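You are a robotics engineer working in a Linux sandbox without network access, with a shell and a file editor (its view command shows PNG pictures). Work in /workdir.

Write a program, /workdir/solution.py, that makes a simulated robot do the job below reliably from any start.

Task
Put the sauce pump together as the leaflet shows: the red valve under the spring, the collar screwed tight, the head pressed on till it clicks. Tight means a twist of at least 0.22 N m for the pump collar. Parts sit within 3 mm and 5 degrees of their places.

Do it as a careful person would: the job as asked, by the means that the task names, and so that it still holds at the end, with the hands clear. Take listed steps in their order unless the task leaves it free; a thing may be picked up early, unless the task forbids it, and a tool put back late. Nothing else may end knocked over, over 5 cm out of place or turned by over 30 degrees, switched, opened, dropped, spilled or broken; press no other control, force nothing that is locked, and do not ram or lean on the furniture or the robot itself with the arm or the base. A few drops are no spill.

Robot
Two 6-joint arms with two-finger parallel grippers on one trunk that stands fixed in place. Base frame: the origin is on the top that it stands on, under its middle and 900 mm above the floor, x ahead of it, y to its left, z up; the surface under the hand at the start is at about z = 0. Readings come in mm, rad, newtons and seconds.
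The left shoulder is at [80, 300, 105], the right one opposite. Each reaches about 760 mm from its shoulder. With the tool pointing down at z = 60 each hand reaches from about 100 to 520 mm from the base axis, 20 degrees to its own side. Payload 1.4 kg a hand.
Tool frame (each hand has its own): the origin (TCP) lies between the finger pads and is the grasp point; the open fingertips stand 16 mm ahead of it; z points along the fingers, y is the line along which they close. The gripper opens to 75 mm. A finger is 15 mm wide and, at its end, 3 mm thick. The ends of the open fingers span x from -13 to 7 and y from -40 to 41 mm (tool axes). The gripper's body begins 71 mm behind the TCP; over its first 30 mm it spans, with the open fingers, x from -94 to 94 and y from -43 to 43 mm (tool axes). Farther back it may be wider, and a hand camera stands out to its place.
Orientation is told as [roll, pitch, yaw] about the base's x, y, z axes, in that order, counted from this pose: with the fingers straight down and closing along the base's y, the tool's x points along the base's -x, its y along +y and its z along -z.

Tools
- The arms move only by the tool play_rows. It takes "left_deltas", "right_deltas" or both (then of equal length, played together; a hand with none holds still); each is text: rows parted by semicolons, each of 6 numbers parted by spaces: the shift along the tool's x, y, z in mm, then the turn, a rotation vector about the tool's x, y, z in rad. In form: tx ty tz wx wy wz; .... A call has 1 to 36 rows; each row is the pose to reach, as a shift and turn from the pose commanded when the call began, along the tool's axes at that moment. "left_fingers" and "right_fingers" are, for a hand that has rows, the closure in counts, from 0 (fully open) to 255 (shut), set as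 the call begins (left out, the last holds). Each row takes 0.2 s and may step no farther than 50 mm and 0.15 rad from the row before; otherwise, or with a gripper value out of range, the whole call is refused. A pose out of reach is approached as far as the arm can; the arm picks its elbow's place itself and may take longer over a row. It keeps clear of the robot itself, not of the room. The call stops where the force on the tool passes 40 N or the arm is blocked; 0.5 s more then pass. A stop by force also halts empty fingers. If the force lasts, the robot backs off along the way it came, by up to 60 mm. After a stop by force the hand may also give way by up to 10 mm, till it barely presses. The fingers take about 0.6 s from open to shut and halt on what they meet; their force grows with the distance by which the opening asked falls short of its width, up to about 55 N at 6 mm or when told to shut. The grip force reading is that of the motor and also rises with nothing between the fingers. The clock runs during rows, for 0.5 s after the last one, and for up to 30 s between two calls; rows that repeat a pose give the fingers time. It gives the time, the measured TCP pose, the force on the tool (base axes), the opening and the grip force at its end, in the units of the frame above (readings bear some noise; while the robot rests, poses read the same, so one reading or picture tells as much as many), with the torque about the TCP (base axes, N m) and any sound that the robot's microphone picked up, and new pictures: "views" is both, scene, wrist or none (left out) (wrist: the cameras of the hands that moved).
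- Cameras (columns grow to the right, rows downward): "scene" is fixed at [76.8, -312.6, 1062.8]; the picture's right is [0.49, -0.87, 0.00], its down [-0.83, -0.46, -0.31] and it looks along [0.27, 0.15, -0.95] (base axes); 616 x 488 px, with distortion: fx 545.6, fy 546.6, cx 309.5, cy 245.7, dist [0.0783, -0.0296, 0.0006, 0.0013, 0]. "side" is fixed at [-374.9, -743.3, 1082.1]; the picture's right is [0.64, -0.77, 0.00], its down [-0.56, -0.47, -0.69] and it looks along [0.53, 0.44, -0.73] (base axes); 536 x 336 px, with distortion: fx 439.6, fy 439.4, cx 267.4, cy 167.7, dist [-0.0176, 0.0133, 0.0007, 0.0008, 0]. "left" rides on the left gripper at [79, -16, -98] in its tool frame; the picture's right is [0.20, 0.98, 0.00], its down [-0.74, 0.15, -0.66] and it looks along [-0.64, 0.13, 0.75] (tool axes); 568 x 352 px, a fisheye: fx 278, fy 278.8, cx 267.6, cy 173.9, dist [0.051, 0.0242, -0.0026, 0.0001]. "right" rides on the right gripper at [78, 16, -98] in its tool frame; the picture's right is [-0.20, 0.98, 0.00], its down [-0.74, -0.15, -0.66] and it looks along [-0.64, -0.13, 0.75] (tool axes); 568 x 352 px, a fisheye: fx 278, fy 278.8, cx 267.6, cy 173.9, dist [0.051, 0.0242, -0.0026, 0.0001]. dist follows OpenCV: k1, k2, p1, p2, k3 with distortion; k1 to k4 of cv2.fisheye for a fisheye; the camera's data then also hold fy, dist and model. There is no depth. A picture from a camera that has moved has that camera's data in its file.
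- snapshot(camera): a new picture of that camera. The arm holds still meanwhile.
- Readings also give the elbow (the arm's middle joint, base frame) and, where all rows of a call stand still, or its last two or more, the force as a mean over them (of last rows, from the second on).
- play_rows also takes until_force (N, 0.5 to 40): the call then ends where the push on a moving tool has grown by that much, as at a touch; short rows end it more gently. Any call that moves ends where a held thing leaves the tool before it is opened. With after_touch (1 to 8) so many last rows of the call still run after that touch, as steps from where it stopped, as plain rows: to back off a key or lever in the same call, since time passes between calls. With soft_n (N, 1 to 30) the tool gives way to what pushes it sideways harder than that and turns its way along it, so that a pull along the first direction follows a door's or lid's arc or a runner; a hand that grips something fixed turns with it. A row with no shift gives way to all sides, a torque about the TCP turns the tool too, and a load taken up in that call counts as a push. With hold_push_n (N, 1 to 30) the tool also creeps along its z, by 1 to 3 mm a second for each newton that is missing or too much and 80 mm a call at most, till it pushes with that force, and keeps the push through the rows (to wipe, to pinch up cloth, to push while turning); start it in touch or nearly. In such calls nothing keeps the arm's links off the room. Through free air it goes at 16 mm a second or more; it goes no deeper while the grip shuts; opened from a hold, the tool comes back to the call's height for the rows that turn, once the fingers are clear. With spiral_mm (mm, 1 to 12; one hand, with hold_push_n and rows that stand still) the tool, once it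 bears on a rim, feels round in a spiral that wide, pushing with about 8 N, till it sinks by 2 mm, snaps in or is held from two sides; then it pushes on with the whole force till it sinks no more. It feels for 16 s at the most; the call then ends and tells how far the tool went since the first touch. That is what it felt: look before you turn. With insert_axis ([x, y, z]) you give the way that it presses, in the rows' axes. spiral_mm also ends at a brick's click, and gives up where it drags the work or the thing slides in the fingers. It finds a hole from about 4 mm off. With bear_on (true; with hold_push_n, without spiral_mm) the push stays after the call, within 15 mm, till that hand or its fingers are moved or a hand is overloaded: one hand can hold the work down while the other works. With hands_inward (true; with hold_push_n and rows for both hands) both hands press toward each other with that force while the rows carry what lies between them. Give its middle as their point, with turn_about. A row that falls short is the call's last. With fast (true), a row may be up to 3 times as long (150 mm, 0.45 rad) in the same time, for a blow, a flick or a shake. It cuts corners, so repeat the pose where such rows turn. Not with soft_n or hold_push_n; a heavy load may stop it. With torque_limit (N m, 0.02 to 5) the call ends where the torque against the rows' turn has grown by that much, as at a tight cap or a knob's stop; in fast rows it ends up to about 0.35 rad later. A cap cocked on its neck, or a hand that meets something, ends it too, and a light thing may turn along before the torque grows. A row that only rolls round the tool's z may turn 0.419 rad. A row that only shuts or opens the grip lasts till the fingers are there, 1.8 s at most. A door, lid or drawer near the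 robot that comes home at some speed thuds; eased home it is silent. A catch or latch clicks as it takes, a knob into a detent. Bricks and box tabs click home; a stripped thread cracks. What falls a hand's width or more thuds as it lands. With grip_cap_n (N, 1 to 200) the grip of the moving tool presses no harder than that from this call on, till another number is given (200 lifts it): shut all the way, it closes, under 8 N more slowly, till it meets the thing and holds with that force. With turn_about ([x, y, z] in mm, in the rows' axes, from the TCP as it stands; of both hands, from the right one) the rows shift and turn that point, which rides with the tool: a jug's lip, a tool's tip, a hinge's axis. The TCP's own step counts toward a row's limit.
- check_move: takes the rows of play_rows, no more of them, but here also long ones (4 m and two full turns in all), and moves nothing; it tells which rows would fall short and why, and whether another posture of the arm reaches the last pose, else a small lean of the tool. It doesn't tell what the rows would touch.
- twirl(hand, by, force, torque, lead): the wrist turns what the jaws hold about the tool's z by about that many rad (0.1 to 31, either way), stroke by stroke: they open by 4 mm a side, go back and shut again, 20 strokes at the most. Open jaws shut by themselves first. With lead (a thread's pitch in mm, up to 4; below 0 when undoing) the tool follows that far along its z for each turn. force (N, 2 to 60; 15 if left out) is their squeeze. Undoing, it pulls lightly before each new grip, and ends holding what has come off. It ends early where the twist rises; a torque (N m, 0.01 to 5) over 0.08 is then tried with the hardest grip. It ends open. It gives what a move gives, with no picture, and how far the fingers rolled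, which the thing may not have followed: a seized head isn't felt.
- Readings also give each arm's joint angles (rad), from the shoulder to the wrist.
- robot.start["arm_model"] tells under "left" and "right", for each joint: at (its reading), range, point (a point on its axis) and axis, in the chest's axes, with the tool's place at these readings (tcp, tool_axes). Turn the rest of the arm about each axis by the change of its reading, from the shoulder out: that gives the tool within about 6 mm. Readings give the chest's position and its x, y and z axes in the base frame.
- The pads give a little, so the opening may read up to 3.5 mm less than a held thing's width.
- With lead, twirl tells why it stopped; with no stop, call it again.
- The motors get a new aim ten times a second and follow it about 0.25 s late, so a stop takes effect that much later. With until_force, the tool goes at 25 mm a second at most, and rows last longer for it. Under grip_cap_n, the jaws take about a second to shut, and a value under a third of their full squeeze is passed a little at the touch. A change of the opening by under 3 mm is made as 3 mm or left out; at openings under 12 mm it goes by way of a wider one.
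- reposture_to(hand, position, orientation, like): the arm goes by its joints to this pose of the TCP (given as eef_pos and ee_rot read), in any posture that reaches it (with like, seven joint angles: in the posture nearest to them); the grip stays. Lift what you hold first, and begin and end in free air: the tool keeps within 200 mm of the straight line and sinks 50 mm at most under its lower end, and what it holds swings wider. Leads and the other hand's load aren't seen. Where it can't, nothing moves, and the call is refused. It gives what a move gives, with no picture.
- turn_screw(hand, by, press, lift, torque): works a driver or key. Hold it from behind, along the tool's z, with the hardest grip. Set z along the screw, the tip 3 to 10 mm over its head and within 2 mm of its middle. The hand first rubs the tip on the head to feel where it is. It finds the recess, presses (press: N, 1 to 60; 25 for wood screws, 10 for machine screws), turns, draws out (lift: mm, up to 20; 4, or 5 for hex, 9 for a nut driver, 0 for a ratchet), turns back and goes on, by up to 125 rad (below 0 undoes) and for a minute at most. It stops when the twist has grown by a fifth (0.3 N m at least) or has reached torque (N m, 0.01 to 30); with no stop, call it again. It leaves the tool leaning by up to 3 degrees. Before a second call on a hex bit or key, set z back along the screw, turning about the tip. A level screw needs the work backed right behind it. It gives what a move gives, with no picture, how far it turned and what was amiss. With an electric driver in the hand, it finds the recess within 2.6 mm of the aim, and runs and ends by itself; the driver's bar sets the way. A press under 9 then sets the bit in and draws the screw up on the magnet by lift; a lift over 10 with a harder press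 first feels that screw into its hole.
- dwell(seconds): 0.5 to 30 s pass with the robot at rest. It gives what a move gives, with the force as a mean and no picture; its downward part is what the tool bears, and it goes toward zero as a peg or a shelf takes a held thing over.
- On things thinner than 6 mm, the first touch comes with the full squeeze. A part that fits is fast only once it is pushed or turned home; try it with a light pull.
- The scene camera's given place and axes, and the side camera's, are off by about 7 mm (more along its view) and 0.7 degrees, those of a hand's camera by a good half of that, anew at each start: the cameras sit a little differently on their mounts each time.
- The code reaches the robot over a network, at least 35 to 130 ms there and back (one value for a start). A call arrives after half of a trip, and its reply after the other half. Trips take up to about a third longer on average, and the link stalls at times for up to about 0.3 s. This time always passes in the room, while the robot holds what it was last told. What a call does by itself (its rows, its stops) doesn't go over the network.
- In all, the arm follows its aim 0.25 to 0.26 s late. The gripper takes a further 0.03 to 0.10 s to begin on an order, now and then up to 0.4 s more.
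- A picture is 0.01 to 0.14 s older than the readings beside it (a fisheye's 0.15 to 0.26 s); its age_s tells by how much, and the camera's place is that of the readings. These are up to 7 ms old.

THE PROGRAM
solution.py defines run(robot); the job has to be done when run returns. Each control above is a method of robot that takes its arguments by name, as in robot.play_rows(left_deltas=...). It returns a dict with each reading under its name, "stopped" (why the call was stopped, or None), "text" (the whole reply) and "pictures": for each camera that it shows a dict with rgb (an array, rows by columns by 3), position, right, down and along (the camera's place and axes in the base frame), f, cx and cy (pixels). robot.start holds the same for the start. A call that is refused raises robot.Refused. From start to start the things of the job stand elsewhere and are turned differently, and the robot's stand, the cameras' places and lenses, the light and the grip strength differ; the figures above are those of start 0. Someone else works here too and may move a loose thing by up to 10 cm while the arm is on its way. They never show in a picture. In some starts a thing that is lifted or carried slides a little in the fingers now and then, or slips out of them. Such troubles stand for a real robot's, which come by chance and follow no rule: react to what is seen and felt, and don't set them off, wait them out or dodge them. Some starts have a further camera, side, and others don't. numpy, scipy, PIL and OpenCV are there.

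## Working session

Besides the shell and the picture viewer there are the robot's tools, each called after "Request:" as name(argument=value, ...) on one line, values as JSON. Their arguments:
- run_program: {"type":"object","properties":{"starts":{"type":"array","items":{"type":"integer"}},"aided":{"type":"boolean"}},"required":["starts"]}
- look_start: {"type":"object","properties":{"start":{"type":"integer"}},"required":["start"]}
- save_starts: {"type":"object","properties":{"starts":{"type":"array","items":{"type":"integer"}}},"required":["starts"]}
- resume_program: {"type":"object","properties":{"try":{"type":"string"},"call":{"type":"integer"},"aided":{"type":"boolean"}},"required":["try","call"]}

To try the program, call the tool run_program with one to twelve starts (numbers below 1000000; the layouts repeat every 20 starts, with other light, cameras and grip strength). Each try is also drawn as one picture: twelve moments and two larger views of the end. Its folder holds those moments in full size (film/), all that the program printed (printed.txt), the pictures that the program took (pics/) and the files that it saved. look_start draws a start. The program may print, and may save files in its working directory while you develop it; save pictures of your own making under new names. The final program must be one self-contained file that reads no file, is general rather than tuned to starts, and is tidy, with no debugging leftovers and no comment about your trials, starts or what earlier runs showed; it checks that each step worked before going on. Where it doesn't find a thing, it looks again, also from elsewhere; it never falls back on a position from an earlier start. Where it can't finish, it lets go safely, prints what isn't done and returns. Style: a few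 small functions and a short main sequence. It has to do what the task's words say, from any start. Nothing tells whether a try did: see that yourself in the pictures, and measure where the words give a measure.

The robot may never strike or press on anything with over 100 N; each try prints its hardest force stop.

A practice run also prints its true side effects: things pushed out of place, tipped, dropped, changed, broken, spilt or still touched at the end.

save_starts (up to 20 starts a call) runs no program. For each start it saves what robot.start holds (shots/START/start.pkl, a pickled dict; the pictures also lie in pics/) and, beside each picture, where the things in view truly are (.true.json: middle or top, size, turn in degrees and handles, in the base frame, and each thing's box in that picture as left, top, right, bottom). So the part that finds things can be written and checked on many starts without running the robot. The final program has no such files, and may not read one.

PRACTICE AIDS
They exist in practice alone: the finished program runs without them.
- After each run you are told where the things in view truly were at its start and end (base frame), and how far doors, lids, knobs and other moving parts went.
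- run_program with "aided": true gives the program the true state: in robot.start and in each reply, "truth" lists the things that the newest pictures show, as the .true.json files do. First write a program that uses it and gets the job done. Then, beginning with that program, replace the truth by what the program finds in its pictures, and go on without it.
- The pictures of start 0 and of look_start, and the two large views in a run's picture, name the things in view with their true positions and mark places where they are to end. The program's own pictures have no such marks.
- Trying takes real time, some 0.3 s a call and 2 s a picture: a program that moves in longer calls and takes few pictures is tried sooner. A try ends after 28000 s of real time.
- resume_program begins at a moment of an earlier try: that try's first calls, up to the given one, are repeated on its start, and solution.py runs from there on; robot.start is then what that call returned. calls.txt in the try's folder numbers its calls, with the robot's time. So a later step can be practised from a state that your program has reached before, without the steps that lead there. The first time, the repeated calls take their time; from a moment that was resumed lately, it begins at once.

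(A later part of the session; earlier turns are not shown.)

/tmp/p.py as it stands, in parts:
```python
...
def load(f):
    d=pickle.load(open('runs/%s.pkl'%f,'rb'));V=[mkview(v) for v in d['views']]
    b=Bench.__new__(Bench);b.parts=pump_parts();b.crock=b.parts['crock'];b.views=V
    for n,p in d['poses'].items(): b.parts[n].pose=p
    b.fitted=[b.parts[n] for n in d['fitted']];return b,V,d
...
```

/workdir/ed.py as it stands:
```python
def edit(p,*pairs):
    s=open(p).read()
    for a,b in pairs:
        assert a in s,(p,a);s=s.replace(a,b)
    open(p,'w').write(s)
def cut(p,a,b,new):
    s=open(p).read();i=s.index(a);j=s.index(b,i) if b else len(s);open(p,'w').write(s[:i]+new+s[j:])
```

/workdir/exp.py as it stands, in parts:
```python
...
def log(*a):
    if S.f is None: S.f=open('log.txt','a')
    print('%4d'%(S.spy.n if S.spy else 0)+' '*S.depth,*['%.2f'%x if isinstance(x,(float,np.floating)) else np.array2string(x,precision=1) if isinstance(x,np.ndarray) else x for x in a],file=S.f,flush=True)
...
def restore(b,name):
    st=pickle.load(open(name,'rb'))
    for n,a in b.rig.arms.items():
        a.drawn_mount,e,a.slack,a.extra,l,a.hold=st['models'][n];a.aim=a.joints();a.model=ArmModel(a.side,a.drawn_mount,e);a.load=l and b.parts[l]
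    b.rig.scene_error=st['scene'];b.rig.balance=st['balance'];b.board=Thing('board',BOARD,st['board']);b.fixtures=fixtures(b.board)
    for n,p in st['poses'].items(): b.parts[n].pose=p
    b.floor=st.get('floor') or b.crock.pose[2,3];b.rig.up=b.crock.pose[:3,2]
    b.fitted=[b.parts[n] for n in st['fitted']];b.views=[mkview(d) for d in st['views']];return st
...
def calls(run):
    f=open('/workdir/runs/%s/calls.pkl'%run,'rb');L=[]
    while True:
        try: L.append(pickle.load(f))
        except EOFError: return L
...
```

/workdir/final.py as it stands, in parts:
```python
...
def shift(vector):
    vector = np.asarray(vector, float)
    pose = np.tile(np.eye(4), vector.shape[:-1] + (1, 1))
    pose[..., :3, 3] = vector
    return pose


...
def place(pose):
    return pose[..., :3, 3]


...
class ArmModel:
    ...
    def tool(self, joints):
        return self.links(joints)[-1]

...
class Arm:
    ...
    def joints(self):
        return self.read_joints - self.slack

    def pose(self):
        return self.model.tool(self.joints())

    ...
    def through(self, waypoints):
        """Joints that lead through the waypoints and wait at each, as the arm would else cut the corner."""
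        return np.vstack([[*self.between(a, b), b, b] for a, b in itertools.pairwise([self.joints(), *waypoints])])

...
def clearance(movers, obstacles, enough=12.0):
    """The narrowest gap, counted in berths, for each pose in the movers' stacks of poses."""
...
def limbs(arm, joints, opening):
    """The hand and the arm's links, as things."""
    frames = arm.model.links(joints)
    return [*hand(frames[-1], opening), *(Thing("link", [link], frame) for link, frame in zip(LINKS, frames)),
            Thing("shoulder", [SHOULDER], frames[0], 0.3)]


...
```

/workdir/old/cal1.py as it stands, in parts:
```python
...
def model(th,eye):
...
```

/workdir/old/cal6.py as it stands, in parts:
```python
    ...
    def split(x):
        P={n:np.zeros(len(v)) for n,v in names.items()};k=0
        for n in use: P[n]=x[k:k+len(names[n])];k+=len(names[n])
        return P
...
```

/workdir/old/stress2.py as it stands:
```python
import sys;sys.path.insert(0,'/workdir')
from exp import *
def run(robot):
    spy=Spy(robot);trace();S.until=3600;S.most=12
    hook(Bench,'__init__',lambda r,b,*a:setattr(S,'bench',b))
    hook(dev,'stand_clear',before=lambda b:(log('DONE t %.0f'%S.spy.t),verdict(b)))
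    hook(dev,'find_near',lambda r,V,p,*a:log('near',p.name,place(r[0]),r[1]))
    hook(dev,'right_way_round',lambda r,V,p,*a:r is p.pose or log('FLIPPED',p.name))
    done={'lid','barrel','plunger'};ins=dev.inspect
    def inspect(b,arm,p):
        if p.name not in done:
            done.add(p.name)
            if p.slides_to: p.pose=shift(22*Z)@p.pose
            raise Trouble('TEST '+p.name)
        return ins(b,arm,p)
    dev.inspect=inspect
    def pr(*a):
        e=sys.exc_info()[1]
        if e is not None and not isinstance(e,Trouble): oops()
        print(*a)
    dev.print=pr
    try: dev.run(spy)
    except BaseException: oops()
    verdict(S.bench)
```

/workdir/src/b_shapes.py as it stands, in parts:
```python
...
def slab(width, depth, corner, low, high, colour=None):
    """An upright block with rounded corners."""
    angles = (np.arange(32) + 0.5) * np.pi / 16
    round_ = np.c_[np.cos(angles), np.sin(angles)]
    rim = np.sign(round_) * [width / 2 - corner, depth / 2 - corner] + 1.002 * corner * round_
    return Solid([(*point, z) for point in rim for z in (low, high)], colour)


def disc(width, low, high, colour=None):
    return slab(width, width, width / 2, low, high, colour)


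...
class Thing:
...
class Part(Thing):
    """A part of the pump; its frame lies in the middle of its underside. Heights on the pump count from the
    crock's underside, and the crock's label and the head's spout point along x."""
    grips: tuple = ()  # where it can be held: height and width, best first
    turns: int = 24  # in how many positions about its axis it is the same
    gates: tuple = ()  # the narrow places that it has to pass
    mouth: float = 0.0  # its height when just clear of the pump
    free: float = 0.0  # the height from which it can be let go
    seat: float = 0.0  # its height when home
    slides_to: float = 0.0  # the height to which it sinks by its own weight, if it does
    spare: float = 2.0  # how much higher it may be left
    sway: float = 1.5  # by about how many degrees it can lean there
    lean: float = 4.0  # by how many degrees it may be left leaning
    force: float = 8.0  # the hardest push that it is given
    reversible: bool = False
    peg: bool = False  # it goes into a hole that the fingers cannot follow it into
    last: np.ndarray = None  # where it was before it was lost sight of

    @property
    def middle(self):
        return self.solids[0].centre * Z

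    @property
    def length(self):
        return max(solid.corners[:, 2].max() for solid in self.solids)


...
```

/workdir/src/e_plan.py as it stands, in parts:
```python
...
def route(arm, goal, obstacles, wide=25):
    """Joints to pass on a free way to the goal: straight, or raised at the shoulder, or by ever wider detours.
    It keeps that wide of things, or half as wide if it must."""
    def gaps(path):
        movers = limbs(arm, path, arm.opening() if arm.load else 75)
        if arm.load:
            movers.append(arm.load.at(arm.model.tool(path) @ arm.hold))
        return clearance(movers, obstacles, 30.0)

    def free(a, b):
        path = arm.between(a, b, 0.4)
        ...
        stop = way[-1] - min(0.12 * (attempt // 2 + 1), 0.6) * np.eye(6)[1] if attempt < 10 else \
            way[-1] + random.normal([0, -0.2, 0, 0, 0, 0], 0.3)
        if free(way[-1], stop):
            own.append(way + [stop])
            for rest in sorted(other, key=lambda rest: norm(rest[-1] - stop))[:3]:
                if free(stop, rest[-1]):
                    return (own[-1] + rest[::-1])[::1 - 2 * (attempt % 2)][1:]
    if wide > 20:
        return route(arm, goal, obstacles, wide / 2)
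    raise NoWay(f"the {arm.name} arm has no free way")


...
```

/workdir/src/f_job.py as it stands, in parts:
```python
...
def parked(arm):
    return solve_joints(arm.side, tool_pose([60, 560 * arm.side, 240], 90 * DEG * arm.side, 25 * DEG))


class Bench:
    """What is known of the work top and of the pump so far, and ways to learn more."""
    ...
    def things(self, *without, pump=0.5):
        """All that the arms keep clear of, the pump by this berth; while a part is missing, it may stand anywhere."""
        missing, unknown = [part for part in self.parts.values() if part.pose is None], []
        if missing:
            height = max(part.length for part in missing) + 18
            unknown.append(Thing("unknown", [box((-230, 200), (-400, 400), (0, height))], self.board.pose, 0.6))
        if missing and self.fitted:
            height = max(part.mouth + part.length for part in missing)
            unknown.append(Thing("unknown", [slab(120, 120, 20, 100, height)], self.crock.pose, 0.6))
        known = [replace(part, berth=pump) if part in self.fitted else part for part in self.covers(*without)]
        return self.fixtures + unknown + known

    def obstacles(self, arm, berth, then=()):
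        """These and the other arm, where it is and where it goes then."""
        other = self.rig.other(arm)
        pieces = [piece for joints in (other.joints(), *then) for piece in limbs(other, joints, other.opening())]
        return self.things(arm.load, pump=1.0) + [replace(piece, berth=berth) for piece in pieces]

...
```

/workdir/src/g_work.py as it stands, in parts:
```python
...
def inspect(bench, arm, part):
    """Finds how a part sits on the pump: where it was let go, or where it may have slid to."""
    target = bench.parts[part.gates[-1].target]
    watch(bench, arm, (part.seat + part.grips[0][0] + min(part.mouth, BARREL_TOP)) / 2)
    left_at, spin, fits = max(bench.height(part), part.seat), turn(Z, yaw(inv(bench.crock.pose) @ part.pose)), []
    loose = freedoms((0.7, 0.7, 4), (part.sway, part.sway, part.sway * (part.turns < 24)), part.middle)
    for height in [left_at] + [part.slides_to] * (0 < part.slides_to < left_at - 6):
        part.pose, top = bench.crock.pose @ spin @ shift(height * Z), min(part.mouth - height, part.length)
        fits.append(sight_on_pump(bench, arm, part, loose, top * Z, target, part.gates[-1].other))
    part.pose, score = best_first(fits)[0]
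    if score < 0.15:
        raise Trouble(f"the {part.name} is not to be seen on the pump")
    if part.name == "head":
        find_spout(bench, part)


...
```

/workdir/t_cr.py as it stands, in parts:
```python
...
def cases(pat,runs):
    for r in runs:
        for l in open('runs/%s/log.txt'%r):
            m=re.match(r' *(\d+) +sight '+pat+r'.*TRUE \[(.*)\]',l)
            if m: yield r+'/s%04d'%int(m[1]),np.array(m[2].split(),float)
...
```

```bash
cd /workdir && cat src/a_core.py; cat rp.py | cut -c1-220; ls runs/056_start360/*.pkl | xargs -n1 basename | tail -12 | xargs
```

```text
"""Puts the sauce pump together: lid, barrel, valve, spring, plunger, collar, two rings and the head.

Lengths are in mm and angles in rad. A pose is a 4x4 matrix in the base frame; most helpers also take stacks of them.
"""
import itertools
from contextlib import suppress
from dataclasses import dataclass, replace
from functools import cache, cached_property, lru_cache

import cv2
import numpy as np
from numpy.linalg import inv, norm
from scipy.spatial import ConvexHull
from scipy.spatial.transform import Rotation

X, Y, Z = np.eye(3)
DEG = np.pi / 180


class Trouble(Exception):
    """A step did not work out."""


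class NoWay(Trouble):
    """There is no free way to a place."""


SETBACKS = Trouble, ValueError, IndexError  # the latter two come of pictures or poses that nothing can be made of


# ---------------------------------------------------------------- geometry

def shift(vector):
    vector = np.asarray(vector, float)
    pose = np.tile(np.eye(4), vector.shape[:-1] + (1, 1))
    pose[..., :3, 3] = vector
    return pose


def turn(axis, angle):
    vector = np.asarray(angle, float)[..., None] * axis
    pose = shift(0 * vector)
    pose[..., :3, :3] = Rotation.from_rotvec(vector.reshape(-1, 3)).as_matrix().reshape(vector.shape + (3,))
    return pose


def from_row(row):
    """The pose for a shift and a rotation vector."""
    return shift(row[..., :3]) @ turn(row[..., 3:], 1.0)


def to_row(pose):
    return np.concatenate([pose[..., :3, 3], Rotation.from_matrix(pose[..., :3, :3]).as_rotvec()], -1)


def place(pose):
    return pose[..., :3, 3]


def yaw(pose):
    return np.arctan2(pose[..., 1, 0], pose[..., 0, 0])


def tilt(pose):
    return np.arccos(np.clip(pose[..., 2, 2], -1, 1))


def apply(pose, points):
    return points @ np.swapaxes(pose[..., :3, :3], -1, -2) + pose[..., None, :3, 3]


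def unit(vector):
    return vector / np.maximum(norm(vector, axis=-1, keepdims=True), 1e-9)


def ramp(value, low, high):
    return np.clip((value - low) / (high - low), 0, 1)


def wrap(angle, period=2 * np.pi):
    return (angle + period / 2) % period - period / 2


def grid(*values):
    return [mesh.ravel() for mesh in np.meshgrid(*values, indexing="ij")]


def robust_step(residuals, x, rounds=8):
    """Improves x, whose prior is the unit normal, by one linearisation; residuals well over 0.5 count as outliers."""
    here = residuals(x)
    slopes = np.transpose([(residuals(x + 1e-3 * axis) - here) / 1e-3 for axis in np.eye(len(x))])
    step = 0 * x
    for _ in range(rounds):
        weighted = slopes.T * (1 / (1 + ((here + slopes @ step) / 0.5) ** 2))
        step = -np.linalg.solve(weighted @ slopes + np.eye(len(x)), weighted @ here + x)
    return x + step


def tool_pose(position, heading, lean, roll=0.0):
    """The fingers point down, swung by lean towards the compass direction heading."""
    return shift(position) @ turn(Z, heading) @ turn(Y, np.pi - lean) @ turn(Z, roll)


# ---------------------------------------------------------------- kinematics

SIDES = {"left": 1, "right": -1}
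LOWEST = np.array([-2.58, -1.535, 0.6, -1.535, 0.035, -2.059])  # a straighter elbow is too unsteady
HIGHEST = np.array([2.58, 2.059, 3.054, 1.535, 3.106, 2.059])
BACKLASH = np.array([0.04, 0.03, 0, 0.1, 0.18, 0.18]) * DEG  # how far a joint trails its reading
STICTION = np.array([0.08, 0.2, 0.12, 0.56, 0.53, 0.55]) * DEG  # how far the reading trails the command
COMPLIANCE = np.array([0.2, 0.18, 0.14, 2.1, 2.1, 2.1]) * DEG / 1000  # how far a joint yields to each N mm
RUN_UP = np.array([0.35, 0.5, 0.7, 0, 0, 0]) * DEG  # a swing that gets the big joints sliding
UPPER_ARM, FOREARM, WRIST, HAND = np.array([[0, 0, 264], [-60, 0, 245], [0, 0, 73.7], [44, 0, 166.5]])
PINCH = np.array([-1.0, 0, 8])  # the point of the pads that is laid on a part's axis
FINGERTIP = np.array([0, 0, 14.5])
BULGES = np.array([(x, y, z) for x, half, zs in ((-99, 47, (-101, -52)), (98, 36, (-122, -80))) for y in (-half, 0, half) for z in zs])


def links(side, joints):
    """Frames of shoulder, elbow, forearm's end, wrist and tool; side is 1 for the left arm and -1 for the right."""
    q = np.moveaxis(joints, -1, 0)
    shoulder = shift([60, 300 * side, 105]) @ turn(Z, -side * q[0]) @ shift(20 * X) @ turn(Y, q[1])
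    elbow = shoulder @ shift(UPPER_ARM) @ turn(Y, q[2])
    forearm = elbow @ shift(FOREARM) @ turn(Y, q[3])
    wrist = forearm @ shift(WRIST) @ turn(X, side * (np.pi / 2 - q[4]))
    return shoulder, elbow, forearm, wrist, wrist @ turn(Z, -side * q[5]) @ shift(HAND)


def solve_joints(side, tool):
    """Inverse kinematics; NaN where the arm is too short."""
    wrist = place(tool @ shift(-HAND)) - [60, 300 * side, 105]
    heading = np.arctan2(wrist[..., 1], wrist[..., 0])
    axes = turn(Z, -heading) @ tool
    pitch = np.arctan2(axes[..., 0, 2], axes[..., 2, 2]) % (2 * np.pi)
    out = norm(wrist[..., :2], axis=-1) - 20 - WRIST[2] * np.sin(pitch)
    up = wrist[..., 2] - WRIST[2] * np.cos(pitch)
    a, b, crank = norm(UPPER_ARM), norm(FOREARM), np.arctan2(FOREARM[0], FOREARM[2])
    cosine = (out ** 2 + up ** 2 - a * a - b * b) / (2 * a * b)
    bend = np.arccos(np.where(abs(cosine) <= 1, cosine, np.nan))
    shoulder = np.arctan2(out, up) - np.arctan2(b * np.sin(bend), a + b * cosine)
    return np.stack([-side * heading, shoulder, bend - crank, pitch - shoulder - bend + crank,
                     np.pi / 2 + side * np.arcsin(np.clip(axes[..., 1, 2], -1, 1)),
                     -side * np.arctan2(axes[..., 1, 0], axes[..., 1, 1])], -1)


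# ---------------------------------------------------------------- cameras

def camera_pose(picture):
    pose = shift(picture["position"])
    pose[:3, :3] = Rotation.from_matrix(np.transpose([picture[key] for key in ("right", "down", "along")])).as_matrix()
    return pose


@dataclass(eq=False)
class View:
    """A picture with its camera's pose and with the joints, tool poses and openings of both arms at that moment."""
    camera: str
    picture: dict
    pose: np.ndarray
    joints: dict
    hands: dict
    balance: np.ndarray  # the gains that take the camera's colour cast away

    def project(self, points, pose=None):
        pose = self.pose if pose is None else pose
        x, y, z = np.moveaxis((points - place(pose)) @ pose[:3, :3], -1, 0)
        lens = self.picture
        if lens["model"] == "fisheye":
            radius = np.hypot(x, y) + 1e-9
            angle = np.minimum(np.arctan2(radius, z), 1.6)
            scale = angle * np.polyval([*lens["dist"][3::-1], 1], angle ** 2) / radius
            u, v = x * scale, y * scale
        else:
            k1, k2, p1, p2, k3 = lens["dist"]
            x, y = x / np.maximum(z, 1), y / np.maximum(z, 1)
            square = np.minimum(x * x + y * y, 1.5)
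            scale = np.polyval([k3, k2, k1, 1], square)
            u = x * scale + 2 * p1 * x * y + p2 * (square + 2 * x * x)
            v = y * scale + 2 * p2 * x * y + p1 * (square + 2 * y * y)
        return np.stack([lens["f"] * u + lens["cx"], lens["fy"] * v + lens["cy"]], -1)

    def move_to(self, pose):
        """Takes the hand's camera, and that hand with it, to lie elsewhere."""
        tool, opening = self.hands[self.camera]
        self.pose, self.hands[self.camera] = pose, (pose @ inv(self.pose) @ tool, opening)

    def rays(self, pixels):
        """Unit directions in the camera's frame."""
        lens = self.picture
        matrix = np.array([[lens["f"], 0, lens["cx"]], [0, lens["fy"], lens["cy"]], [0, 0, 1]])
        undistort = cv2.fisheye.undistortPoints if lens["model"] == "fisheye" else cv2.undistortPoints
        flat = undistort(np.array(pixels, float).reshape(-1, 1, 2), matrix, np.array(lens["dist"], float))[:, 0]
        return unit(np.c_[flat, np.ones(len(flat))])


def sample(image, pixels):
    """Interpolated values; NaN outside the picture."""
    flat = np.ascontiguousarray(pixels, np.float32).reshape(-1, 2)
    rows = np.resize(flat, (len(flat) // 512 + 1, 512, 2))
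    values = cv2.remap(image, rows, None, cv2.INTER_LINEAR, borderValue=[np.nan] * 4)
    return values.reshape(-1, *image.shape[2:])[:len(flat)].reshape(pixels.shape[:-1] + image.shape[2:])


def pixels_across(view, points, outwards, along, pose=None):
    """Pixels of edge points, and the edge's unit normals in the picture on the side that outwards points to."""
    pixels, out, ahead = (view.project(points + 0.2 * step, pose) for step in (0, outwards, along))
    normals = unit(ahead - pixels)[..., ::-1] * [1, -1]
    return pixels, normals * np.where(((out - pixels) * normals).sum(-1, keepdims=True) < 0, -1, 1)


def strongest_step(strength, offsets, spread):
    """For each row of edge strengths: the offset of the best peak near zero, and that peak's height."""
    strength = np.nan_to_num(strength)
    before, here, after = strength[:, :-2], strength[:, 1:-1], strength[:, 2:]
    peaks = np.where((here >= before) & (here > after) & (before != 0) & (after != 0), np.maximum(here, 0), 0)
    best = np.arange(len(peaks)), (np.sqrt(peaks) * np.exp(-0.5 * (offsets[1:-1] / spread) ** 2)).argmax(1)
    bulge = np.minimum(before[best] - 2 * here[best] + after[best], -1e-9)
    fraction = np.clip(0.5 * (before[best] - after[best]) / bulge, -0.5, 0.5)
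    return offsets[1:-1][best[1]] + fraction * (offsets[1] - offsets[0]), peaks[best]


# ---------------------------------------------------------------- arms

class ArmModel:
    """How an arm and its camera truly lie at given readings.

    The error holds 6 joint offsets, 6 numbers for the camera's mount, the shoulder's sag and a shift of the base."""

    def __init__(self, side, mount, error):
        self.side, self.mount, self.error = side, mount @ from_row(error[6:12]), error
        home = solve_joints(side, tool_pose([400, 297 * side, 130], 0, 0))
        wrong, right = place(links(side, np.array([home + self.offsets(home), home]))[-1])
        self.base = shift(error[13:] + right - wrong)

    def offsets(self, joints):
        return self.error[:6] + (self.error[12] + 0.002) * (np.sin(joints[..., 1:2]) - 0.3) * np.eye(6)[1]

    def links(self, joints):
        return [self.base @ link for link in links(self.side, joints + self.offsets(joints))]

    def tool(self, joints):
        return self.links(joints)[-1]

    def solve(self, tool):
        joints = solve_joints(self.side, inv(self.base) @ tool)
        return joints - self.offsets(joints - self.error[:6])


def room(joints, wide=70):
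    """How far these joints are from the nearest limit. The wrist also has to stay ahead of the shoulder's upright axis,
    and the hand's bulges that wide of the upper arm's."""
    shoulder, *_, tool = links(1, np.nan_to_num(joints))
    bulges = apply(inv(shoulder) @ tool, BULGES)
    apart = norm(bulges - np.clip(bulges, 0, UPPER_ARM), axis=-1).min(-1)
    pitches = np.cumsum(joints[..., 1:4], -1)
    ahead = np.sin(pitches) @ [UPPER_ARM[2], FOREARM[2], WRIST[2]] + FOREARM[0] * np.cos(pitches[..., 1])
    limits = np.minimum(joints - LOWEST, HIGHEST - joints).min(-1)
    return np.nan_to_num(np.min([limits, (ahead - 25) / 200, (apart - wide) / 200], axis=0), nan=-9)


class Arm:
    """One arm: its readings, and moves to true poses."""

    def __init__(self, rig, name, side):
        self.rig, self.name, self.side = rig, name, side
        self.read_joints = solve_joints(side, self.read_pose())
        self.slack, self.extra = np.zeros((2, 6))  # the backlash taken up, and what commands have on top to beat friction
        self.aim = self.joints()  # where the present command takes the joints if nothing is in the way
        self.drawn_mount = inv(self.read_pose()) @ camera_pose(rig.robot.start["pictures"][name])
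        self.model = ArmModel(side, self.drawn_mount, np.zeros(16))
        self.load = self.hold = self.source = None  # the part in the fingers, its pose in the tool's frame, where it was
        self.mishaps = []  # joints at or on the way to which something went wrong

    def reading(self, key):
        return np.array(self.rig.reply[f"{self.name}_{key}"])

    def read_pose(self):
        roll, pitch, heading = self.reading("ee_rot")
        return shift(self.reading("eef_pos")) @ turn(Z, heading) @ turn(Y, pitch) @ turn(X, roll) @ turn(Y, np.pi)

    def update(self):
        moved = solve_joints(self.side, self.read_pose()) - self.read_joints
        self.slack, self.read_joints = np.clip(self.slack + moved, -BACKLASH, BACKLASH), self.read_joints + moved
        if self.load:
            self.load.pose = self.pose() @ self.hold

    def joints(self):
        return self.read_joints - self.slack

    def pose(self):
        return self.model.tool(self.joints())

    def opening(self):
        return float(self.reading("opening"))

    def rows(self, commands):
        """As text: the rows that lead from the first of these joints through the others."""
        tools = links(self.side, np.array(commands))[-1]
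        rows = to_row(inv(tools[0]) @ tools[1:])
        for before, row in itertools.pairwise(rows):
            row[3:] -= 2 * np.pi * unit(row[3:]) * (norm(row[3:] - before[3:]) > np.pi)
        return ";".join(" ".join(f"{value:.4f}" for value in row) for row in rows)

    def play(self, path, opening=None, gain=6, trust=1.0, **options):
        """One call through these joints, allowing for backlash and stiction.

        Trust is how far the readings after it tell where the command lies; in touch they do not."""
        most, commands = BACKLASH + STICTION, [self.aim + self.extra]
        for before, joints in itertools.pairwise([self.aim, *path]):
            self.extra = np.clip(self.extra + gain * (joints - before), -most, most)
            commands.extend(self.between(commands[-1], joints + self.extra, 1.15))
        if opening is not None:
            options[self.name + "_fingers"] = int(round(255 * (1 - opening / 75)))
        reply = self.rig.call("play_rows", **{self.name + "_deltas": self.rows(commands)}, **options)
        if reply["stopped"]:
            self.extra, trust = self.slack, 1.0
        self.aim = path[-1] + trust * (self.joints() - path[-1])
        if self.load and self.opening() < 4:
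            lost, self.load = self.load, None
            raise Trouble(f"the {lost.name} slipped out of the fingers")
        return reply

    def between(self, start, end, stride=1.0):
        """Evenly spaced joints after start, up to end; with a stride of about 1 they can be rows."""
        tools = links(self.side, np.linspace(start, end, 17))[-1]
        moves = to_row(inv(tools[:-1]) @ tools[1:])
        count = 16 * max(norm(moves[:, :3], axis=1).max() / 33, norm(moves[:, 3:], axis=1).max() / 0.095) / stride
        return np.linspace(start, end, int(count) + 2)[1:]

    def through(self, waypoints):
        """Joints that lead through the waypoints and wait at each, as the arm would else cut the corner."""
        return np.vstack([[*self.between(a, b), b, b] for a, b in itertools.pairwise([self.joints(), *waypoints])])

    def swing(self, *waypoints, **options):
        path = self.through(waypoints)
        for rows in np.array_split(path, len(path) // 25 + 1):
            stopped = self.play(rows, **options)["stopped"]
            if stopped or norm(self.at(PINCH) - self.at(PINCH, rows[-1])) > 30:
                raise Trouble(f"the {self.name} arm was stopped on its way")

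    def line(self, goal, step=15.0):
        """Joints along the straight way to a tool pose."""
        start = self.pose()
        move = to_row(inv(start) @ goal)
        count = min(26, int(max(norm(move[:3]) / step, norm(move[3:]) / 0.08)) + 1)
        path = self.model.solve(start @ from_row(np.linspace(0, 1, count + 1)[1:, None] * move))
        if np.isnan(path).any():
            raise Trouble(f"a place is out of the {self.name} arm's reach")
        return path

    def slide(self, goal, step=15.0, **options):
        path = self.line(goal, step)
        return self.play([*path, path[-1], path[-1]], **options)

    def at(self, point, joints=None):
        """Where a point of the tool's frame is, or would be at these joints."""
        return place(self.model.tool(self.joints() if joints is None else joints) @ shift(point))

    def slopes(self, point):
        """How it moves with each joint."""
        return (self.at(point, self.joints() + 1e-4 * np.eye(6)) - self.at(point)) / 1e-4

    def reach(self, point, targets):
        """Joints that take it to these near places by shoulder and elbow alone; the wrist would stick."""
        joints, steps = np.tile(self.aim, (len(targets), 1)), inv(self.slopes(point)[:3])
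        for _ in range(3):
            joints[:, :3] += (targets - self.at(point, joints)) @ steps
        return joints

    def settle(self, goal, point, step=15.0):
        """Goes straight to a tool pose, and corrects until this point of the tool's frame is in its place or something
        is in the way. Returns how far off it stays."""
        target = place(goal @ shift(point))
        self.slide(goal, step)
        for within in (1.0, 1.2, 1.5):
            if norm((target - self.at(point)) * [1, 1, 0.6]) > within and norm(self.reading("ft_force")) < 11:
                self.play(self.reach(point, [target] * 2), gain=2, soft_n=30)
        if norm(target - self.at(point)) > 4 and norm(self.reading("ft_force")) < 11:
            self.slide(goal, step)
        return norm(target - self.at(point))

    def arrive(self, point, target, onward=0.0):
        """Brings the point down to a place, and that much onward. The joints always come from the same side, so that
        their friction always leaves them equally far behind."""
        above, *path = self.reach(point, target - np.outer([-6, *np.arange(0, onward, 2), onward], self.rig.up))
        run_up = np.copysign(np.maximum(abs(path[0] - above), RUN_UP), path[0] - above + 1e-4)
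        self.play([*(path[0] - np.outer([1, 0.65, 0.35, 0.12], run_up)), *path, path[-1]], trust=0.7 * (not onward), soft_n=30)
        self.slack[:3] = np.copysign(BACKLASH, run_up)[:3]

    def wiggle(self, point, radius, force=0.0):
        """Goes round in a widening spiral, bearing down more as it goes, and comes back to its middle."""
        share = np.linspace(0, 1, 35)[1:]
        radii, angles = radius * np.minimum(0.3 + 0.9 * share, 5 - 5 * share), 11 * np.pi * share
        across = np.cross(self.rig.up, np.c_[radii * np.cos(angles), radii * np.sin(angles), 0 * share])
        path = self.reach(point, self.at(point) + across - np.outer(2.5 * share - 1, self.rig.up))
        wound = np.outer(force * np.minimum(3 * share, 1), COMPLIANCE * (self.slopes(point) @ self.rig.up))
        self.play(path - wound, trust=0, soft_n=30)
        if force:
            self.ease_off()

    def push(self):
        return self.reading("ft_force") @ self.rig.up

    def lower(self, goal, point, force, stray=np.inf):
        """Goes straight down to a tool pose or a snap, pushing with about that force at the most, and then eases off.

        The soft joints are wound up just as an upright force bends them, and the point is steered back if it drifts aside
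        all the same; it gives up where that is by more than stray. Returns how far it stays above its goal."""
        def height(joints=None):
            return (self.at(point, joints) - place(goal @ shift(point))) @ up

        def line(level):
            return self.model.solve(shift(level * up + steer + flex) @ goal)

        up, steer, flex, options = self.rig.up, 0 * Z, 0 * Z, {"soft_n": 30} if force <= 15 else {}
        inward = unit((place(self.model.links(self.aim)[0]) - place(goal)) * [1, 1, 0])
        top, now = height(self.aim), height()
        astray, lag, sliding, snaps = self.aim - line(top), now - top, False, self.rig.snaps
        for call in range(60):
            rises = self.slopes(point) @ up
            bend, give, spare = -COMPLIANCE * rises, COMPLIANCE @ rises ** 2, force - self.push()
            load = min(max(self.push() - 3, 0), max(lag - 1.5, 0) / give * 2)
            flex = (0.065 * load + 1.6 * ramp(load, 13, 22)) * inward  # the readings move this far as the links bend
            drift = self.at(point) - place(goal @ shift(point)) - now * up - flex
            stuck = lag > 2.5 and (spare < 0 or lag > 3 + 1.3 * force * give)
            if now + 0.3 * load < 0.5 or stuck or load > 4 and norm(drift) > stray or self.rig.snaps > snaps:
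                break
            steer = np.clip(0.85 * steer - 0.7 * max(norm(drift) - 2, 0) * unit(drift) * (lag > 2.5 and call > 0), -8, 8)
            if sliding or lag < 2.5:
                stride, wind = np.clip(min(now / 2 - 4, spare / 2.5 + 3), 2, 6), 0
            else:
                stride, wind = 0, np.clip(0.6 * give * (spare + 2), 1.5, 6)
            level, wound = now - np.clip(lag, 0, 2) - stride, max(lag - 2, 0) + wind
            aim = line(level) + astray * np.clip(1 - (top - level) / 15, 0, 1) + wound * bend / give
            self.play([aim] * 2, gain=0 if call else 6, trust=0, **options)
            sliding, now = now - height() > 0.65 * (stride + wind), height()
            lag = now - level + wound
        if lag > 2.5 or load > 4:
            self.ease_off()
        return height()

    def ease_off(self):
        """Takes the push off what the tool bears on; the readings rise as the arm's links straighten."""
        before, wound = self.at(PINCH), (self.at(PINCH) - self.at(PINCH, self.aim)) @ self.rig.up
        self.play([self.joints()] * 2, gain=0, trust=0)
        for _ in range(2):
            risen, before = (self.at(PINCH) - before) @ self.rig.up, self.at(PINCH)
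            if 1.5 < risen < 0.75 * wound:
                self.play([self.joints()] * 2, gain=0, trust=0)
            wound = risen
        if wound > 5:
            self.aim = self.joints()

    def grip(self, opening, **options):
        return self.play([self.aim] * 4, opening, **options)


class Rig:
    """The robot with its newest readings."""

    def __init__(self, robot):
        self.robot, self.reply, self.snaps, self.random = robot, robot.start, 0, np.random.default_rng(0)
        self.up = Z  # the direction against which parts are pushed in
        self.arms = {name: Arm(self, name, side) for name, side in SIDES.items()}
        self.scene_error, self.balance = np.zeros(6), {camera: np.ones(3) for camera in ("scene", *SIDES)}

    def call(self, control, **options):
        try:
            self.reply = getattr(self.robot, control)(**options)
        except self.robot.Refused as refusal:
            raise Trouble(f"{control} was refused: {refusal}") from refusal
        self.snaps += "snap" in str(self.reply.get("heard"))
        for arm in self.arms.values():
            arm.update()
        return self.reply

    def allows(self, arm, waypoints, then=()):
        """Whether the robot, which keeps its arms well apart, would take one along a way and then the other through some joints."""
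        other, path = self.other(arm), arm.through(waypoints)
        path = path[::-len(path) // 28][::-1]
        moves = {arm: [*path] + [path[-1]] * len(then), other: [other.aim] * len(path) + [*then]}
        try:
            reply = self.robot.check_move(**{each.name + "_deltas": each.rows([each.aim, *rows]) for each, rows in moves.items()})
        except self.robot.Refused:
            return False
        return "every row is in reach" in reply["text"]

    def look(self, camera):
        picture = self.robot.snapshot(camera=camera)["pictures"][camera]
        if camera in self.arms:
            pose = self.arms[camera].pose() @ self.arms[camera].model.mount
        else:
            pose = camera_pose(picture) @ from_row(self.scene_error)
        return View(camera, picture, pose, {name: arm.joints() for name, arm in self.arms.items()},
                    {name: (arm.pose(), arm.opening()) for name, arm in self.arms.items()}, self.balance[camera])

    def other(self, arm):
        return self.arms["right" if arm.name == "left" else "left"]
# replay a recorded run offline as far as the calls agree
from exp import *
import json
class Diverged(BaseException): pass
class Replay:
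    class Refused(Exception): pass
    def __init__(s,run):
        s.run=run;s.L=calls(run);s.i=0
        s.files=[f for f in sorted(glob.glob('/workdir/runs/%s/pics/*.png'%run),key=lambda f:int(f.split('/')[-1].split('_')[0])) if '/000_' not in f];s.k=0
        st=int(run.split('start')[1]);s.start=pickle.load(open('/workdir/shots/%d/start.pkl'%st,'rb'))
    def pic(s):
        f=s.files[s.k];s.k+=1;d=json.load(open(f[:-3]+'json'));d['rgb']=cv2.imread(f)[:,:,::-1].copy();return f.split('_')[-1][:-4],d
    def __getattr__(s,n):
        if n.startswith('__'): raise AttributeError(n)
        def f(**k):
            if s.i>=len(s.L) or s.L[s.i][1]!=n or set(k)!=set(s.L[s.i][2]): raise Diverged((s.i,n))
            r=dict(s.L[s.i][3]);s.i+=1
            if n=='snapshot': c,d=s.pic();r['pictures']={c:d}
            return r
        return f
s0477.pkl s0505.pkl s0509.pkl s0513.pkl s0516.pkl s0520.pkl s0541.pkl s0545.pkl s0549.pkl s0552.pkl s0555.pkl s0561.pkl
```

```bash
cd /workdir && cat > p1.py <<'EOF'
from ed import *
edit('src/g_work.py',('''    for height in [left_at] + [part.slides_to] * (0 < part.slides_to < left_at - 6):
''','''    for height in (left_at, part.slides_to) if 0 < part.slides_to < left_at - 6 else (left_at,):
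'''))
edit('src/e_plan.py',('''    It keeps that wide of things, or half as wide if it must."""''','''    It keeps that wide of things; if it must, half as wide, and it leaves by any way what is merely unknown around it."""'''),
('''        return route(arm, goal, obstacles, wide / 2)
''','''        here = limbs(arm, ends[:1], 75)
        return route(arm, goal, [thing for thing in obstacles if thing.name != "unknown" or clearance(here, [thing])[0] > 0], wide / 2)
'''))
EOF
python p1.py; cat > t_w.py <<'EOF'
from exp import *
run,n=sys.argv[1],int(sys.argv[2]);L=calls(run)
reply=[c[3] for c in L if c[0]<=n and 'left_eef_pos' in c[3]][-1]
class R:
    Refused=Exception;start=dict(reply,pictures=pickle.load(open('shots/0/start.pkl','rb'))['pictures'])
b=Bench(R);st=restore(b,sorted(glob.glob('runs/%s/b*_collar.pkl'%run))[0]);c=b.parts['collar'];c.pose=b.crock.pose@shift(116*Z);true=copy.copy(c);c.pose=None
arm=b.arms[1];print(place(arm.pose()),place(b.crock.pose))
for t in b.obstacles(arm,1.3):
    g=clearance(limbs(arm,arm.joints()[None],75),[t],30.0)[0]
    if g<25: print(t.name,round(g,1))
for k in range(3):
    t0=time.time();way=route(arm,parked(arm),b.obstacles(arm,1.3));P=arm.through(way)
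    print(len(way),'%.0f s'%(time.time()-t0),place(arm.model.tool(P))[::3].round().tolist(),clearance(limbs(arm,P,75),[true],60.0).min().round())
EOF
python t_w.py 056_start360 577
```

```text
[ 171.24 -181.27  206.85] [ 235.48 -174.54   17.  ]
unknown 2.5
5 3 s [[160.0, -177.0, 206.0], [126.0, -164.0, 209.0], [101.0, -158.0, 216.0], [116.0, -146.0, 252.0], [138.0, -135.0, 310.0], [160.0, -136.0, 369.0], [167.0, -138.0, 389.0], [206.0, -171.0, 353.0], [232.0, -217.0, 318.0], [241.0, -269.0, 284.0], [232.0, -319.0, 253.0], [207.0, -360.0, 223.0], [173.0, -388.0, 197.0], [136.0, -401.0, 173.0], [113.0, -401.0, 158.0], [107.0, -428.0, 186.0], [91.0, -467.0, 229.0], [66.0, -503.0, 276.0], [55.0, -514.0, 292.0], [56.0, -552.0, 240.0]] 44.0Traceback (most recent call last):
  File "/workdir/t_w.py", line 12, in <module>
    t0=time.time();way=route(arm,parked(arm),b.obstacles(arm,1.3));P=arm.through(way)
                       ~~~~~^^^^^^^^^^^^^^^^^^^^^^^^^^^^^^^^^^^^^^
  File "/workdir/src/e_plan.py", line 223, in route
    return route(arm, goal, [thing for thing in obstacles if thing.name != "unknown" or clearance(here, [thing])[0] > 0], wide / 2)
  File "/workdir/src/e_plan.py", line 224, in route
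    raise NoWay(f"the {arm.name} arm has no free way")
dev.NoWay: the right arm has no free way
```

```bash
cd /workdir && cat > p1.py <<'EOF'
from ed import *
edit('src/f_job.py',('''            height = max(part.mouth + part.length for part in missing)
            unknown.append(Thing("unknown", [slab(120, 120, 20, 100, height)], self.crock.pose, 0.6))
''','''            columns = [disc(part.width + 4, 100, part.mouth + part.length) for part in missing]
            unknown.append(Thing("unknown", [slab(120, 120, 20, 100, 135), *columns], self.crock.pose, 0.6))
'''))
edit('src/b_shapes.py',('''    @property
    def length(self):
''','''    @property
    def width(self):
        return 2 * max(solid.corners[:, 0].max() for solid in self.solids)

    @property
    def length(self):
'''))
EOF
python p1.py; cat > t_w.py <<'EOF'
from exp import *
P0=pickle.load(open('shots/0/start.pkl','rb'))['pictures']
def test(run,n,name,L):
    reply=[c[3] for c in L if c[0]<=n and 'left_eef_pos' in c[3]][-1]
    class R: Refused=Exception;start=dict(reply,pictures=P0)
    b=Bench(R);st=restore(b,sorted(glob.glob('runs/%s/b*_%s.pkl'%(run,name.replace(' ',''))))[0]);c=b.parts[name];c.pose=b.crock.pose@shift((c.slides_to or c.seat+5)*Z);true=copy.copy(c);c.pose=None
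    out=[]
    for arm in b.arms:
        t0=time.time()
        try:
            way=route(arm,parked(arm),b.obstacles(arm,1.3));P=arm.through(way);g=clearance(limbs(arm,P,75),[true],60.0)
            out.append('%d/%.0fs/%.0f>%.0f'%(len(way),time.time()-t0,g[0],g.min()))
        except NoWay: out.append('NOWAY')
        arm.read_joints=parked(arm)
    return name[:4]+' '+' '.join(out)
for run in sys.argv[1:]:
    L=calls(run);name=None;R=[];seen=set()
    for l in open('runs/%s/log.txt'%run):
        w=l.split()
        if w[1:2]==['MOUNT']: name=' '.join(w[2:w.index('cpu')])
        if (w[1:2]==['INSPECT'] or 'TEST' in w) and name not in seen and name!='lid':
            seen.add(name);R.append(test(run,int(w[0])-(14 if name=='head' else 0)*0,name,L))
    print(run[4:],' | '.join(R),flush=True)
EOF
(timeout 500 python t_w.py 056_start360 056_start368 052_start241 052_start244 052_start245 052_start246 > o1.txt 2>&1 & timeout 500 python t_w.py 052_start247 052_start249 052_start251 052_start257 052_start352 > o2.txt 2>&1; wait); cat o1.txt o2.txt
```

```text
start360 barr 5/1s/60>60 4/1s/44>44 | plun 5/2s/40>40 3/0s/39>31 | coll 3/0s/60>60 4/4s/29>29
start368 barr 3/0s/60>60 1/0s/38>38 | plun 5/1s/47>47 3/0s/37>37 | coll 3/0s/60>60 3/0s/37>37
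start241 barr 3/0s/60>60 1/0s/60>60 | plun 2/0s/60>60 2/0s/35>35 | coll 3/0s/60>60 3/0s/43>43 | firs 2/0s/60>60 2/0s/60>60 | seco 3/0s/58>58 2/0s/45>45 | head 1/0s/60>60 1/0s/56>56
start244 
start245 barr 3/1s/60>60 1/0s/60>60 | plun 4/1s/50>50 2/0s/37>37 | coll 3/1s/60>60 2/0s/34>34 | firs 4/1s/60>60 2/0s/60>60 | seco 4/1s/60>60 2/0s/60>60 | head 1/0s/60>60 1/0s/44>35
start246 barr 5/1s/60>60 2/0s/60>60 | plun 4/1s/60>60 2/0s/42>42 | coll 4/1s/60>60 2/0s/40>40 | firs 5/2s/60>60 2/0s/60>60 | seco 4/1s/60>60 1/0s/38>38 | head 1/0s/60>60 1/0s/40>40
start247 barr 3/0s/60>60 1/0s/60>60 | plun 1/0s/45>45 2/0s/42>42 | coll 1/0s/60>60 2/0s/42>42 | firs 2/0s/60>60 1/0s/60>60 | seco 1/0s/60>60 2/0s/60>60 | head 1/0s/60>60 1/0s/52>52
start249 barr 3/0s/60>60 1/0s/60>60 | plun 3/0s/60>60 3/0s/35>35 | coll 3/0s/60>60 3/0s/39>39 | firs 3/0s/60>60 3/0s/60>60 | seco 3/0s/57>57 2/0s/60>60 | head 1/0s/60>60 1/0s/37>37
start251 barr 2/0s/60>60 2/0s/53>53 | plun 2/0s/58>58 2/0s/36>36 | coll 3/0s/49>49 1/0s/60>60 | firs 2/0s/60>60 2/0s/60>60 | seco 3/1s/54>54 2/0s/60>60 | head 1/0s/60>60 1/0s/46>46
start257 barr 3/0s/60>60 1/0s/60>60 | plun 1/0s/50>50 2/0s/34>34 | coll 3/0s/42>42 1/0s/60>60 | firs 1/0s/60>60 2/0s/60>60 | seco 1/0s/60>60 2/0s/60>60 | head 1/0s/60>60 1/0s/37>37
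start352 barr 2/0s/60>60 3/0s/60>60 | plun 3/0s/39>39 3/0s/40>40 | coll 2/0s/52>52 1/0s/60>60 | firs 3/0s/56>56 3/0s/60>60 | seco 3/0s/55>55 2/0s/60>56 | head 1/0s/60>60 1/0s/40>40
```

```bash
cd /workdir && python build.py && rm -rf old/src056 && cp -r src old/src057 && cp old/stress2.py solution.py
```

```text
unused ['_', '__init__', 'run']
undefined []
twice set()
2171 lines; longest 146 14
```

Request:
run_program(starts=[360,367], aided=true)

```text
start 360: the program ran to its end; ended at 2579 s after 1334 calls; force stops 0; side effects: none; picture: runs/057_start360/film.png
truly, at the start (base frame, mm): sauce crock middle [231.0, -177.0, 62.0], turned 142.0 degrees; crock lid middle [196.0, 52.0, 25.0], turned -110.0 degrees; pump barrel middle [390.0, -32.0, 60.0], turned -131.0 degrees; foot valve middle [451.0, 67.0, 8.0], turned -56.0 degrees; return spring middle [399.0, -411.0, 35.0], turned 125.0 degrees; pump plunger middle [360.0, -295.0, 60.0], turned -90.0 degrees; portion ring middle [378.0, -461.0, 18.0], turned -32.0 degrees; portion ring middle [328.0, -412.0, 18.0], turned -130.0 degrees; pump collar middle [408.0, -189.0, 25.0], turned 128.0 degrees; pump head middle [181.0, -395.0, 24.0], turned -146.0 degrees; cup of grounds middle [320.0, 330.0, 33.0], turned -90.0 degrees; roasted bean jar middle [360.0, 200.0, 50.0], turned -90.0 degrees; print key middle [543.0, -310.0, 79.0], slid to -0.0 (shut 0.0, open 3.0); label printer middle [560.0, -270.0, 51.0], turned -90.0 degrees; pump drying board middle [285.0, -170.0, 14.0], turned -90.0 degrees; label printer cover middle [611.0, -270.0, 91.0], turned to -0.0 degrees (shut 0.0, open 95.0)
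truly, at the end (base frame, mm): sauce crock middle [234.0, -176.0, 62.0], turned 142.0 degrees; crock lid middle [234.0, -176.0, 119.0], turned -128.0 degrees; pump barrel middle [235.0, -176.0, 94.0], turned 175.0 degrees; foot valve middle [235.0, -176.0, 60.0], turned -125.0 degrees; return spring middle [236.0, -176.0, 91.0], turned 176.0 degrees; pump plunger middle [235.0, -175.0, 161.0], turned -115.0 degrees; portion ring middle [235.0, -174.0, 164.0], turned 22.0 degrees; portion ring middle [235.0, -175.0, 152.0], turned -155.0 degrees; pump collar middle [234.0, -176.0, 133.0], turned 35.0 degrees; pump head middle [181.0, -394.0, 24.0], turned -146.0 degrees; teal t-shirt middle [48.0, 584.0, 32.0], its own corners (two of the hem, then the upper outer ends) [[-31.0, 579.0, 1.0], [41.0, 589.0, 1.0], [98.0, 486.0, 1.0], [-7.0, 661.0, 1.0]], the middle of its top edge [132.0, 562.0, 5.0], 20% lying open; pump drying board middle [286.0, -169.0, 14.0], turned -90.0 degrees; bench brush middle [200.0, 520.0, 7.0], turned -82.0 degrees; print key middle [543.0, -310.0, 79.0], slid to -0.0 (shut 0.0, open 3.0); sample pouch middle [270.0, -680.0, 6.0]; probe thermometer middle [199.0, 293.0, 9.0], turned -100.0 degrees
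truly, parts that move: print key slides from 0 (shut) to 3 (open) mm: -0 at the start, -0 to -0 on the way, -0 at the end; label printer cover turns from 0 (shut) to 95 (open) degrees: -0 at the start, -0 to -0 on the way, -0 at the end; grinder crank turns from 0 (shut) to 360 (open) degrees: -0 at the start, -0 to -0 on the way, -0 at the end; sealer jaw turns from -24 (shut) to 0 (open) degrees: -24 at the start, -24 to -24 on the way, -24 at the end
The lid is in its place.
The barrel is in its place.
The valve is in its place.
The spring is in its place.
The plunger is in its place.
Looking again, as TEST collar.
The collar is in its place.
Looking again, as TEST first ring.
The first ring is in its place.
Looking again, as TEST second ring.
Looking again, as the pump is not where it was.
Looking again, as the pump is not where it was.
Looking again, as the pump is not where it was.
Looking again, as the pump is not where it was.
Looking again, as the pump is not where it was.
Looking again, as the pump is not where it was.
Looking again, as the pump is not where it was.
Looking again, as the pump is not where it was.
Looking again, as the pump is not where it was.
Looking again, as the pump is not where it was.
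OOPS ['File "solution 22 run', 'h_main 21 run', 'g_work 450 mount', 'g_work 436 persist'] KeyboardInterrupt: too many troubles

start 367: the program ran to its end; ended at 2224 s after 1290 calls; force stops 0; side effects: none; picture: runs/057_start367/film.png
truly, at the start (base frame, mm): sauce crock middle [323.0, 20.0, 62.0], turned -90.0 degrees; crock lid middle [251.0, 263.0, 25.0], turned 145.0 degrees; pump barrel middle [463.0, 196.0, 60.0], turned -16.0 degrees; foot valve middle [334.0, 129.0, 20.0], turned -157.0 degrees; return spring middle [473.0, -107.0, 35.0], turned -180.0 degrees; pump plunger middle [423.0, -105.0, 60.0], turned -90.0 degrees; portion ring middle [426.0, 66.0, 18.0], turned 39.0 degrees; portion ring middle [336.0, -233.0, 18.0], turned 171.0 degrees; pump collar middle [209.0, -90.0, 22.0], turned 98.0 degrees; pump head middle [254.0, -199.0, 24.0], turned -95.0 degrees; roasted bean jar middle [410.0, 400.0, 50.0], turned -90.0 degrees; sauce pump leaflet middle [610.0, 231.0, 133.0], turned -90.0 degrees; sample pouch middle [320.0, -480.0, 6.0]; cup of grounds middle [370.0, 530.0, 33.0], turned -90.0 degrees; sealer jaw middle [640.0, -401.0, 160.0], turned to -24.0 degrees (shut -24.0, open 0.0); print key middle [593.0, -110.0, 79.0], slid to -0.0 (shut 0.0, open 3.0)
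truly, at the end (base frame, mm): sauce crock middle [326.0, 21.0, 62.0], turned -90.0 degrees; crock lid middle [326.0, 21.0, 119.0], turned 180.0 degrees; pump barrel middle [326.0, 21.0, 94.0], turned -91.0 degrees; foot valve middle [326.0, 21.0, 60.0], turned -113.0 degrees; return spring middle [326.0, 22.0, 91.0], turned 136.0 degrees; pump plunger middle [326.0, 21.0, 161.0], turned -135.0 degrees; portion ring middle [326.0, 21.0, 152.0], turned 71.0 degrees; portion ring middle [326.0, 21.0, 164.0], turned 149.0 degrees; pump collar middle [326.0, 21.0, 133.0], turned 139.0 degrees; pump head middle [302.0, 21.0, 212.0], turned -90.0 degrees; probe thermometer middle [249.0, 493.0, 9.0], turned -100.0 degrees; teal t-shirt middle [98.0, 784.0, 32.0], its own corners (two of the hem, then the upper outer ends) [[19.0, 779.0, 1.0], [91.0, 789.0, 1.0], [148.0, 686.0, 1.0], [43.0, 861.0, 1.0]], the middle of its top edge [182.0, 762.0, 5.0], 20% lying open; bench brush middle [250.0, 720.0, 7.0], turned -82.0 degrees; sample pouch middle [320.0, -595.0, 6.0]; cup of grounds middle [370.0, 530.0, 33.0], turned -90.0 degrees; sample pouch middle [320.0, -480.0, 6.0]
truly, parts that move: sealer jaw turns from -24 (shut) to 0 (open) degrees: -24 at the start, -24 to -24 on the way, -24 at the end; print key slides from 0 (shut) to 3 (open) mm: -0 at the start, -0 to -0 on the way, -0 at the end; sealer timer dial turns from 0 (shut) to 100 (open) degrees: 0 at the start, 0 to 0 on the way, 0 at the end; label printer cover turns from 0 (shut) to 95 (open) degrees: -0 at the start, -0 to -0 on the way, -0 at the end; grinder crank turns from 0 (shut) to 360 (open) degrees: -0 at the start, -0 to -0 on the way, -0 at the end
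The lid is in its place.
The barrel is in its place.
The valve is in its place.
The spring is in its place.
The plunger is in its place.
Looking again, as TEST collar.
The collar is in its place.
Looking again, as TEST first ring.
The first ring is in its place.
Looking again, as the second ring is not where it was.
Looking again, as TEST second ring.
The second ring is in its place.
Looking again, as TEST head.
The head is in its place.
The pump is together.
```

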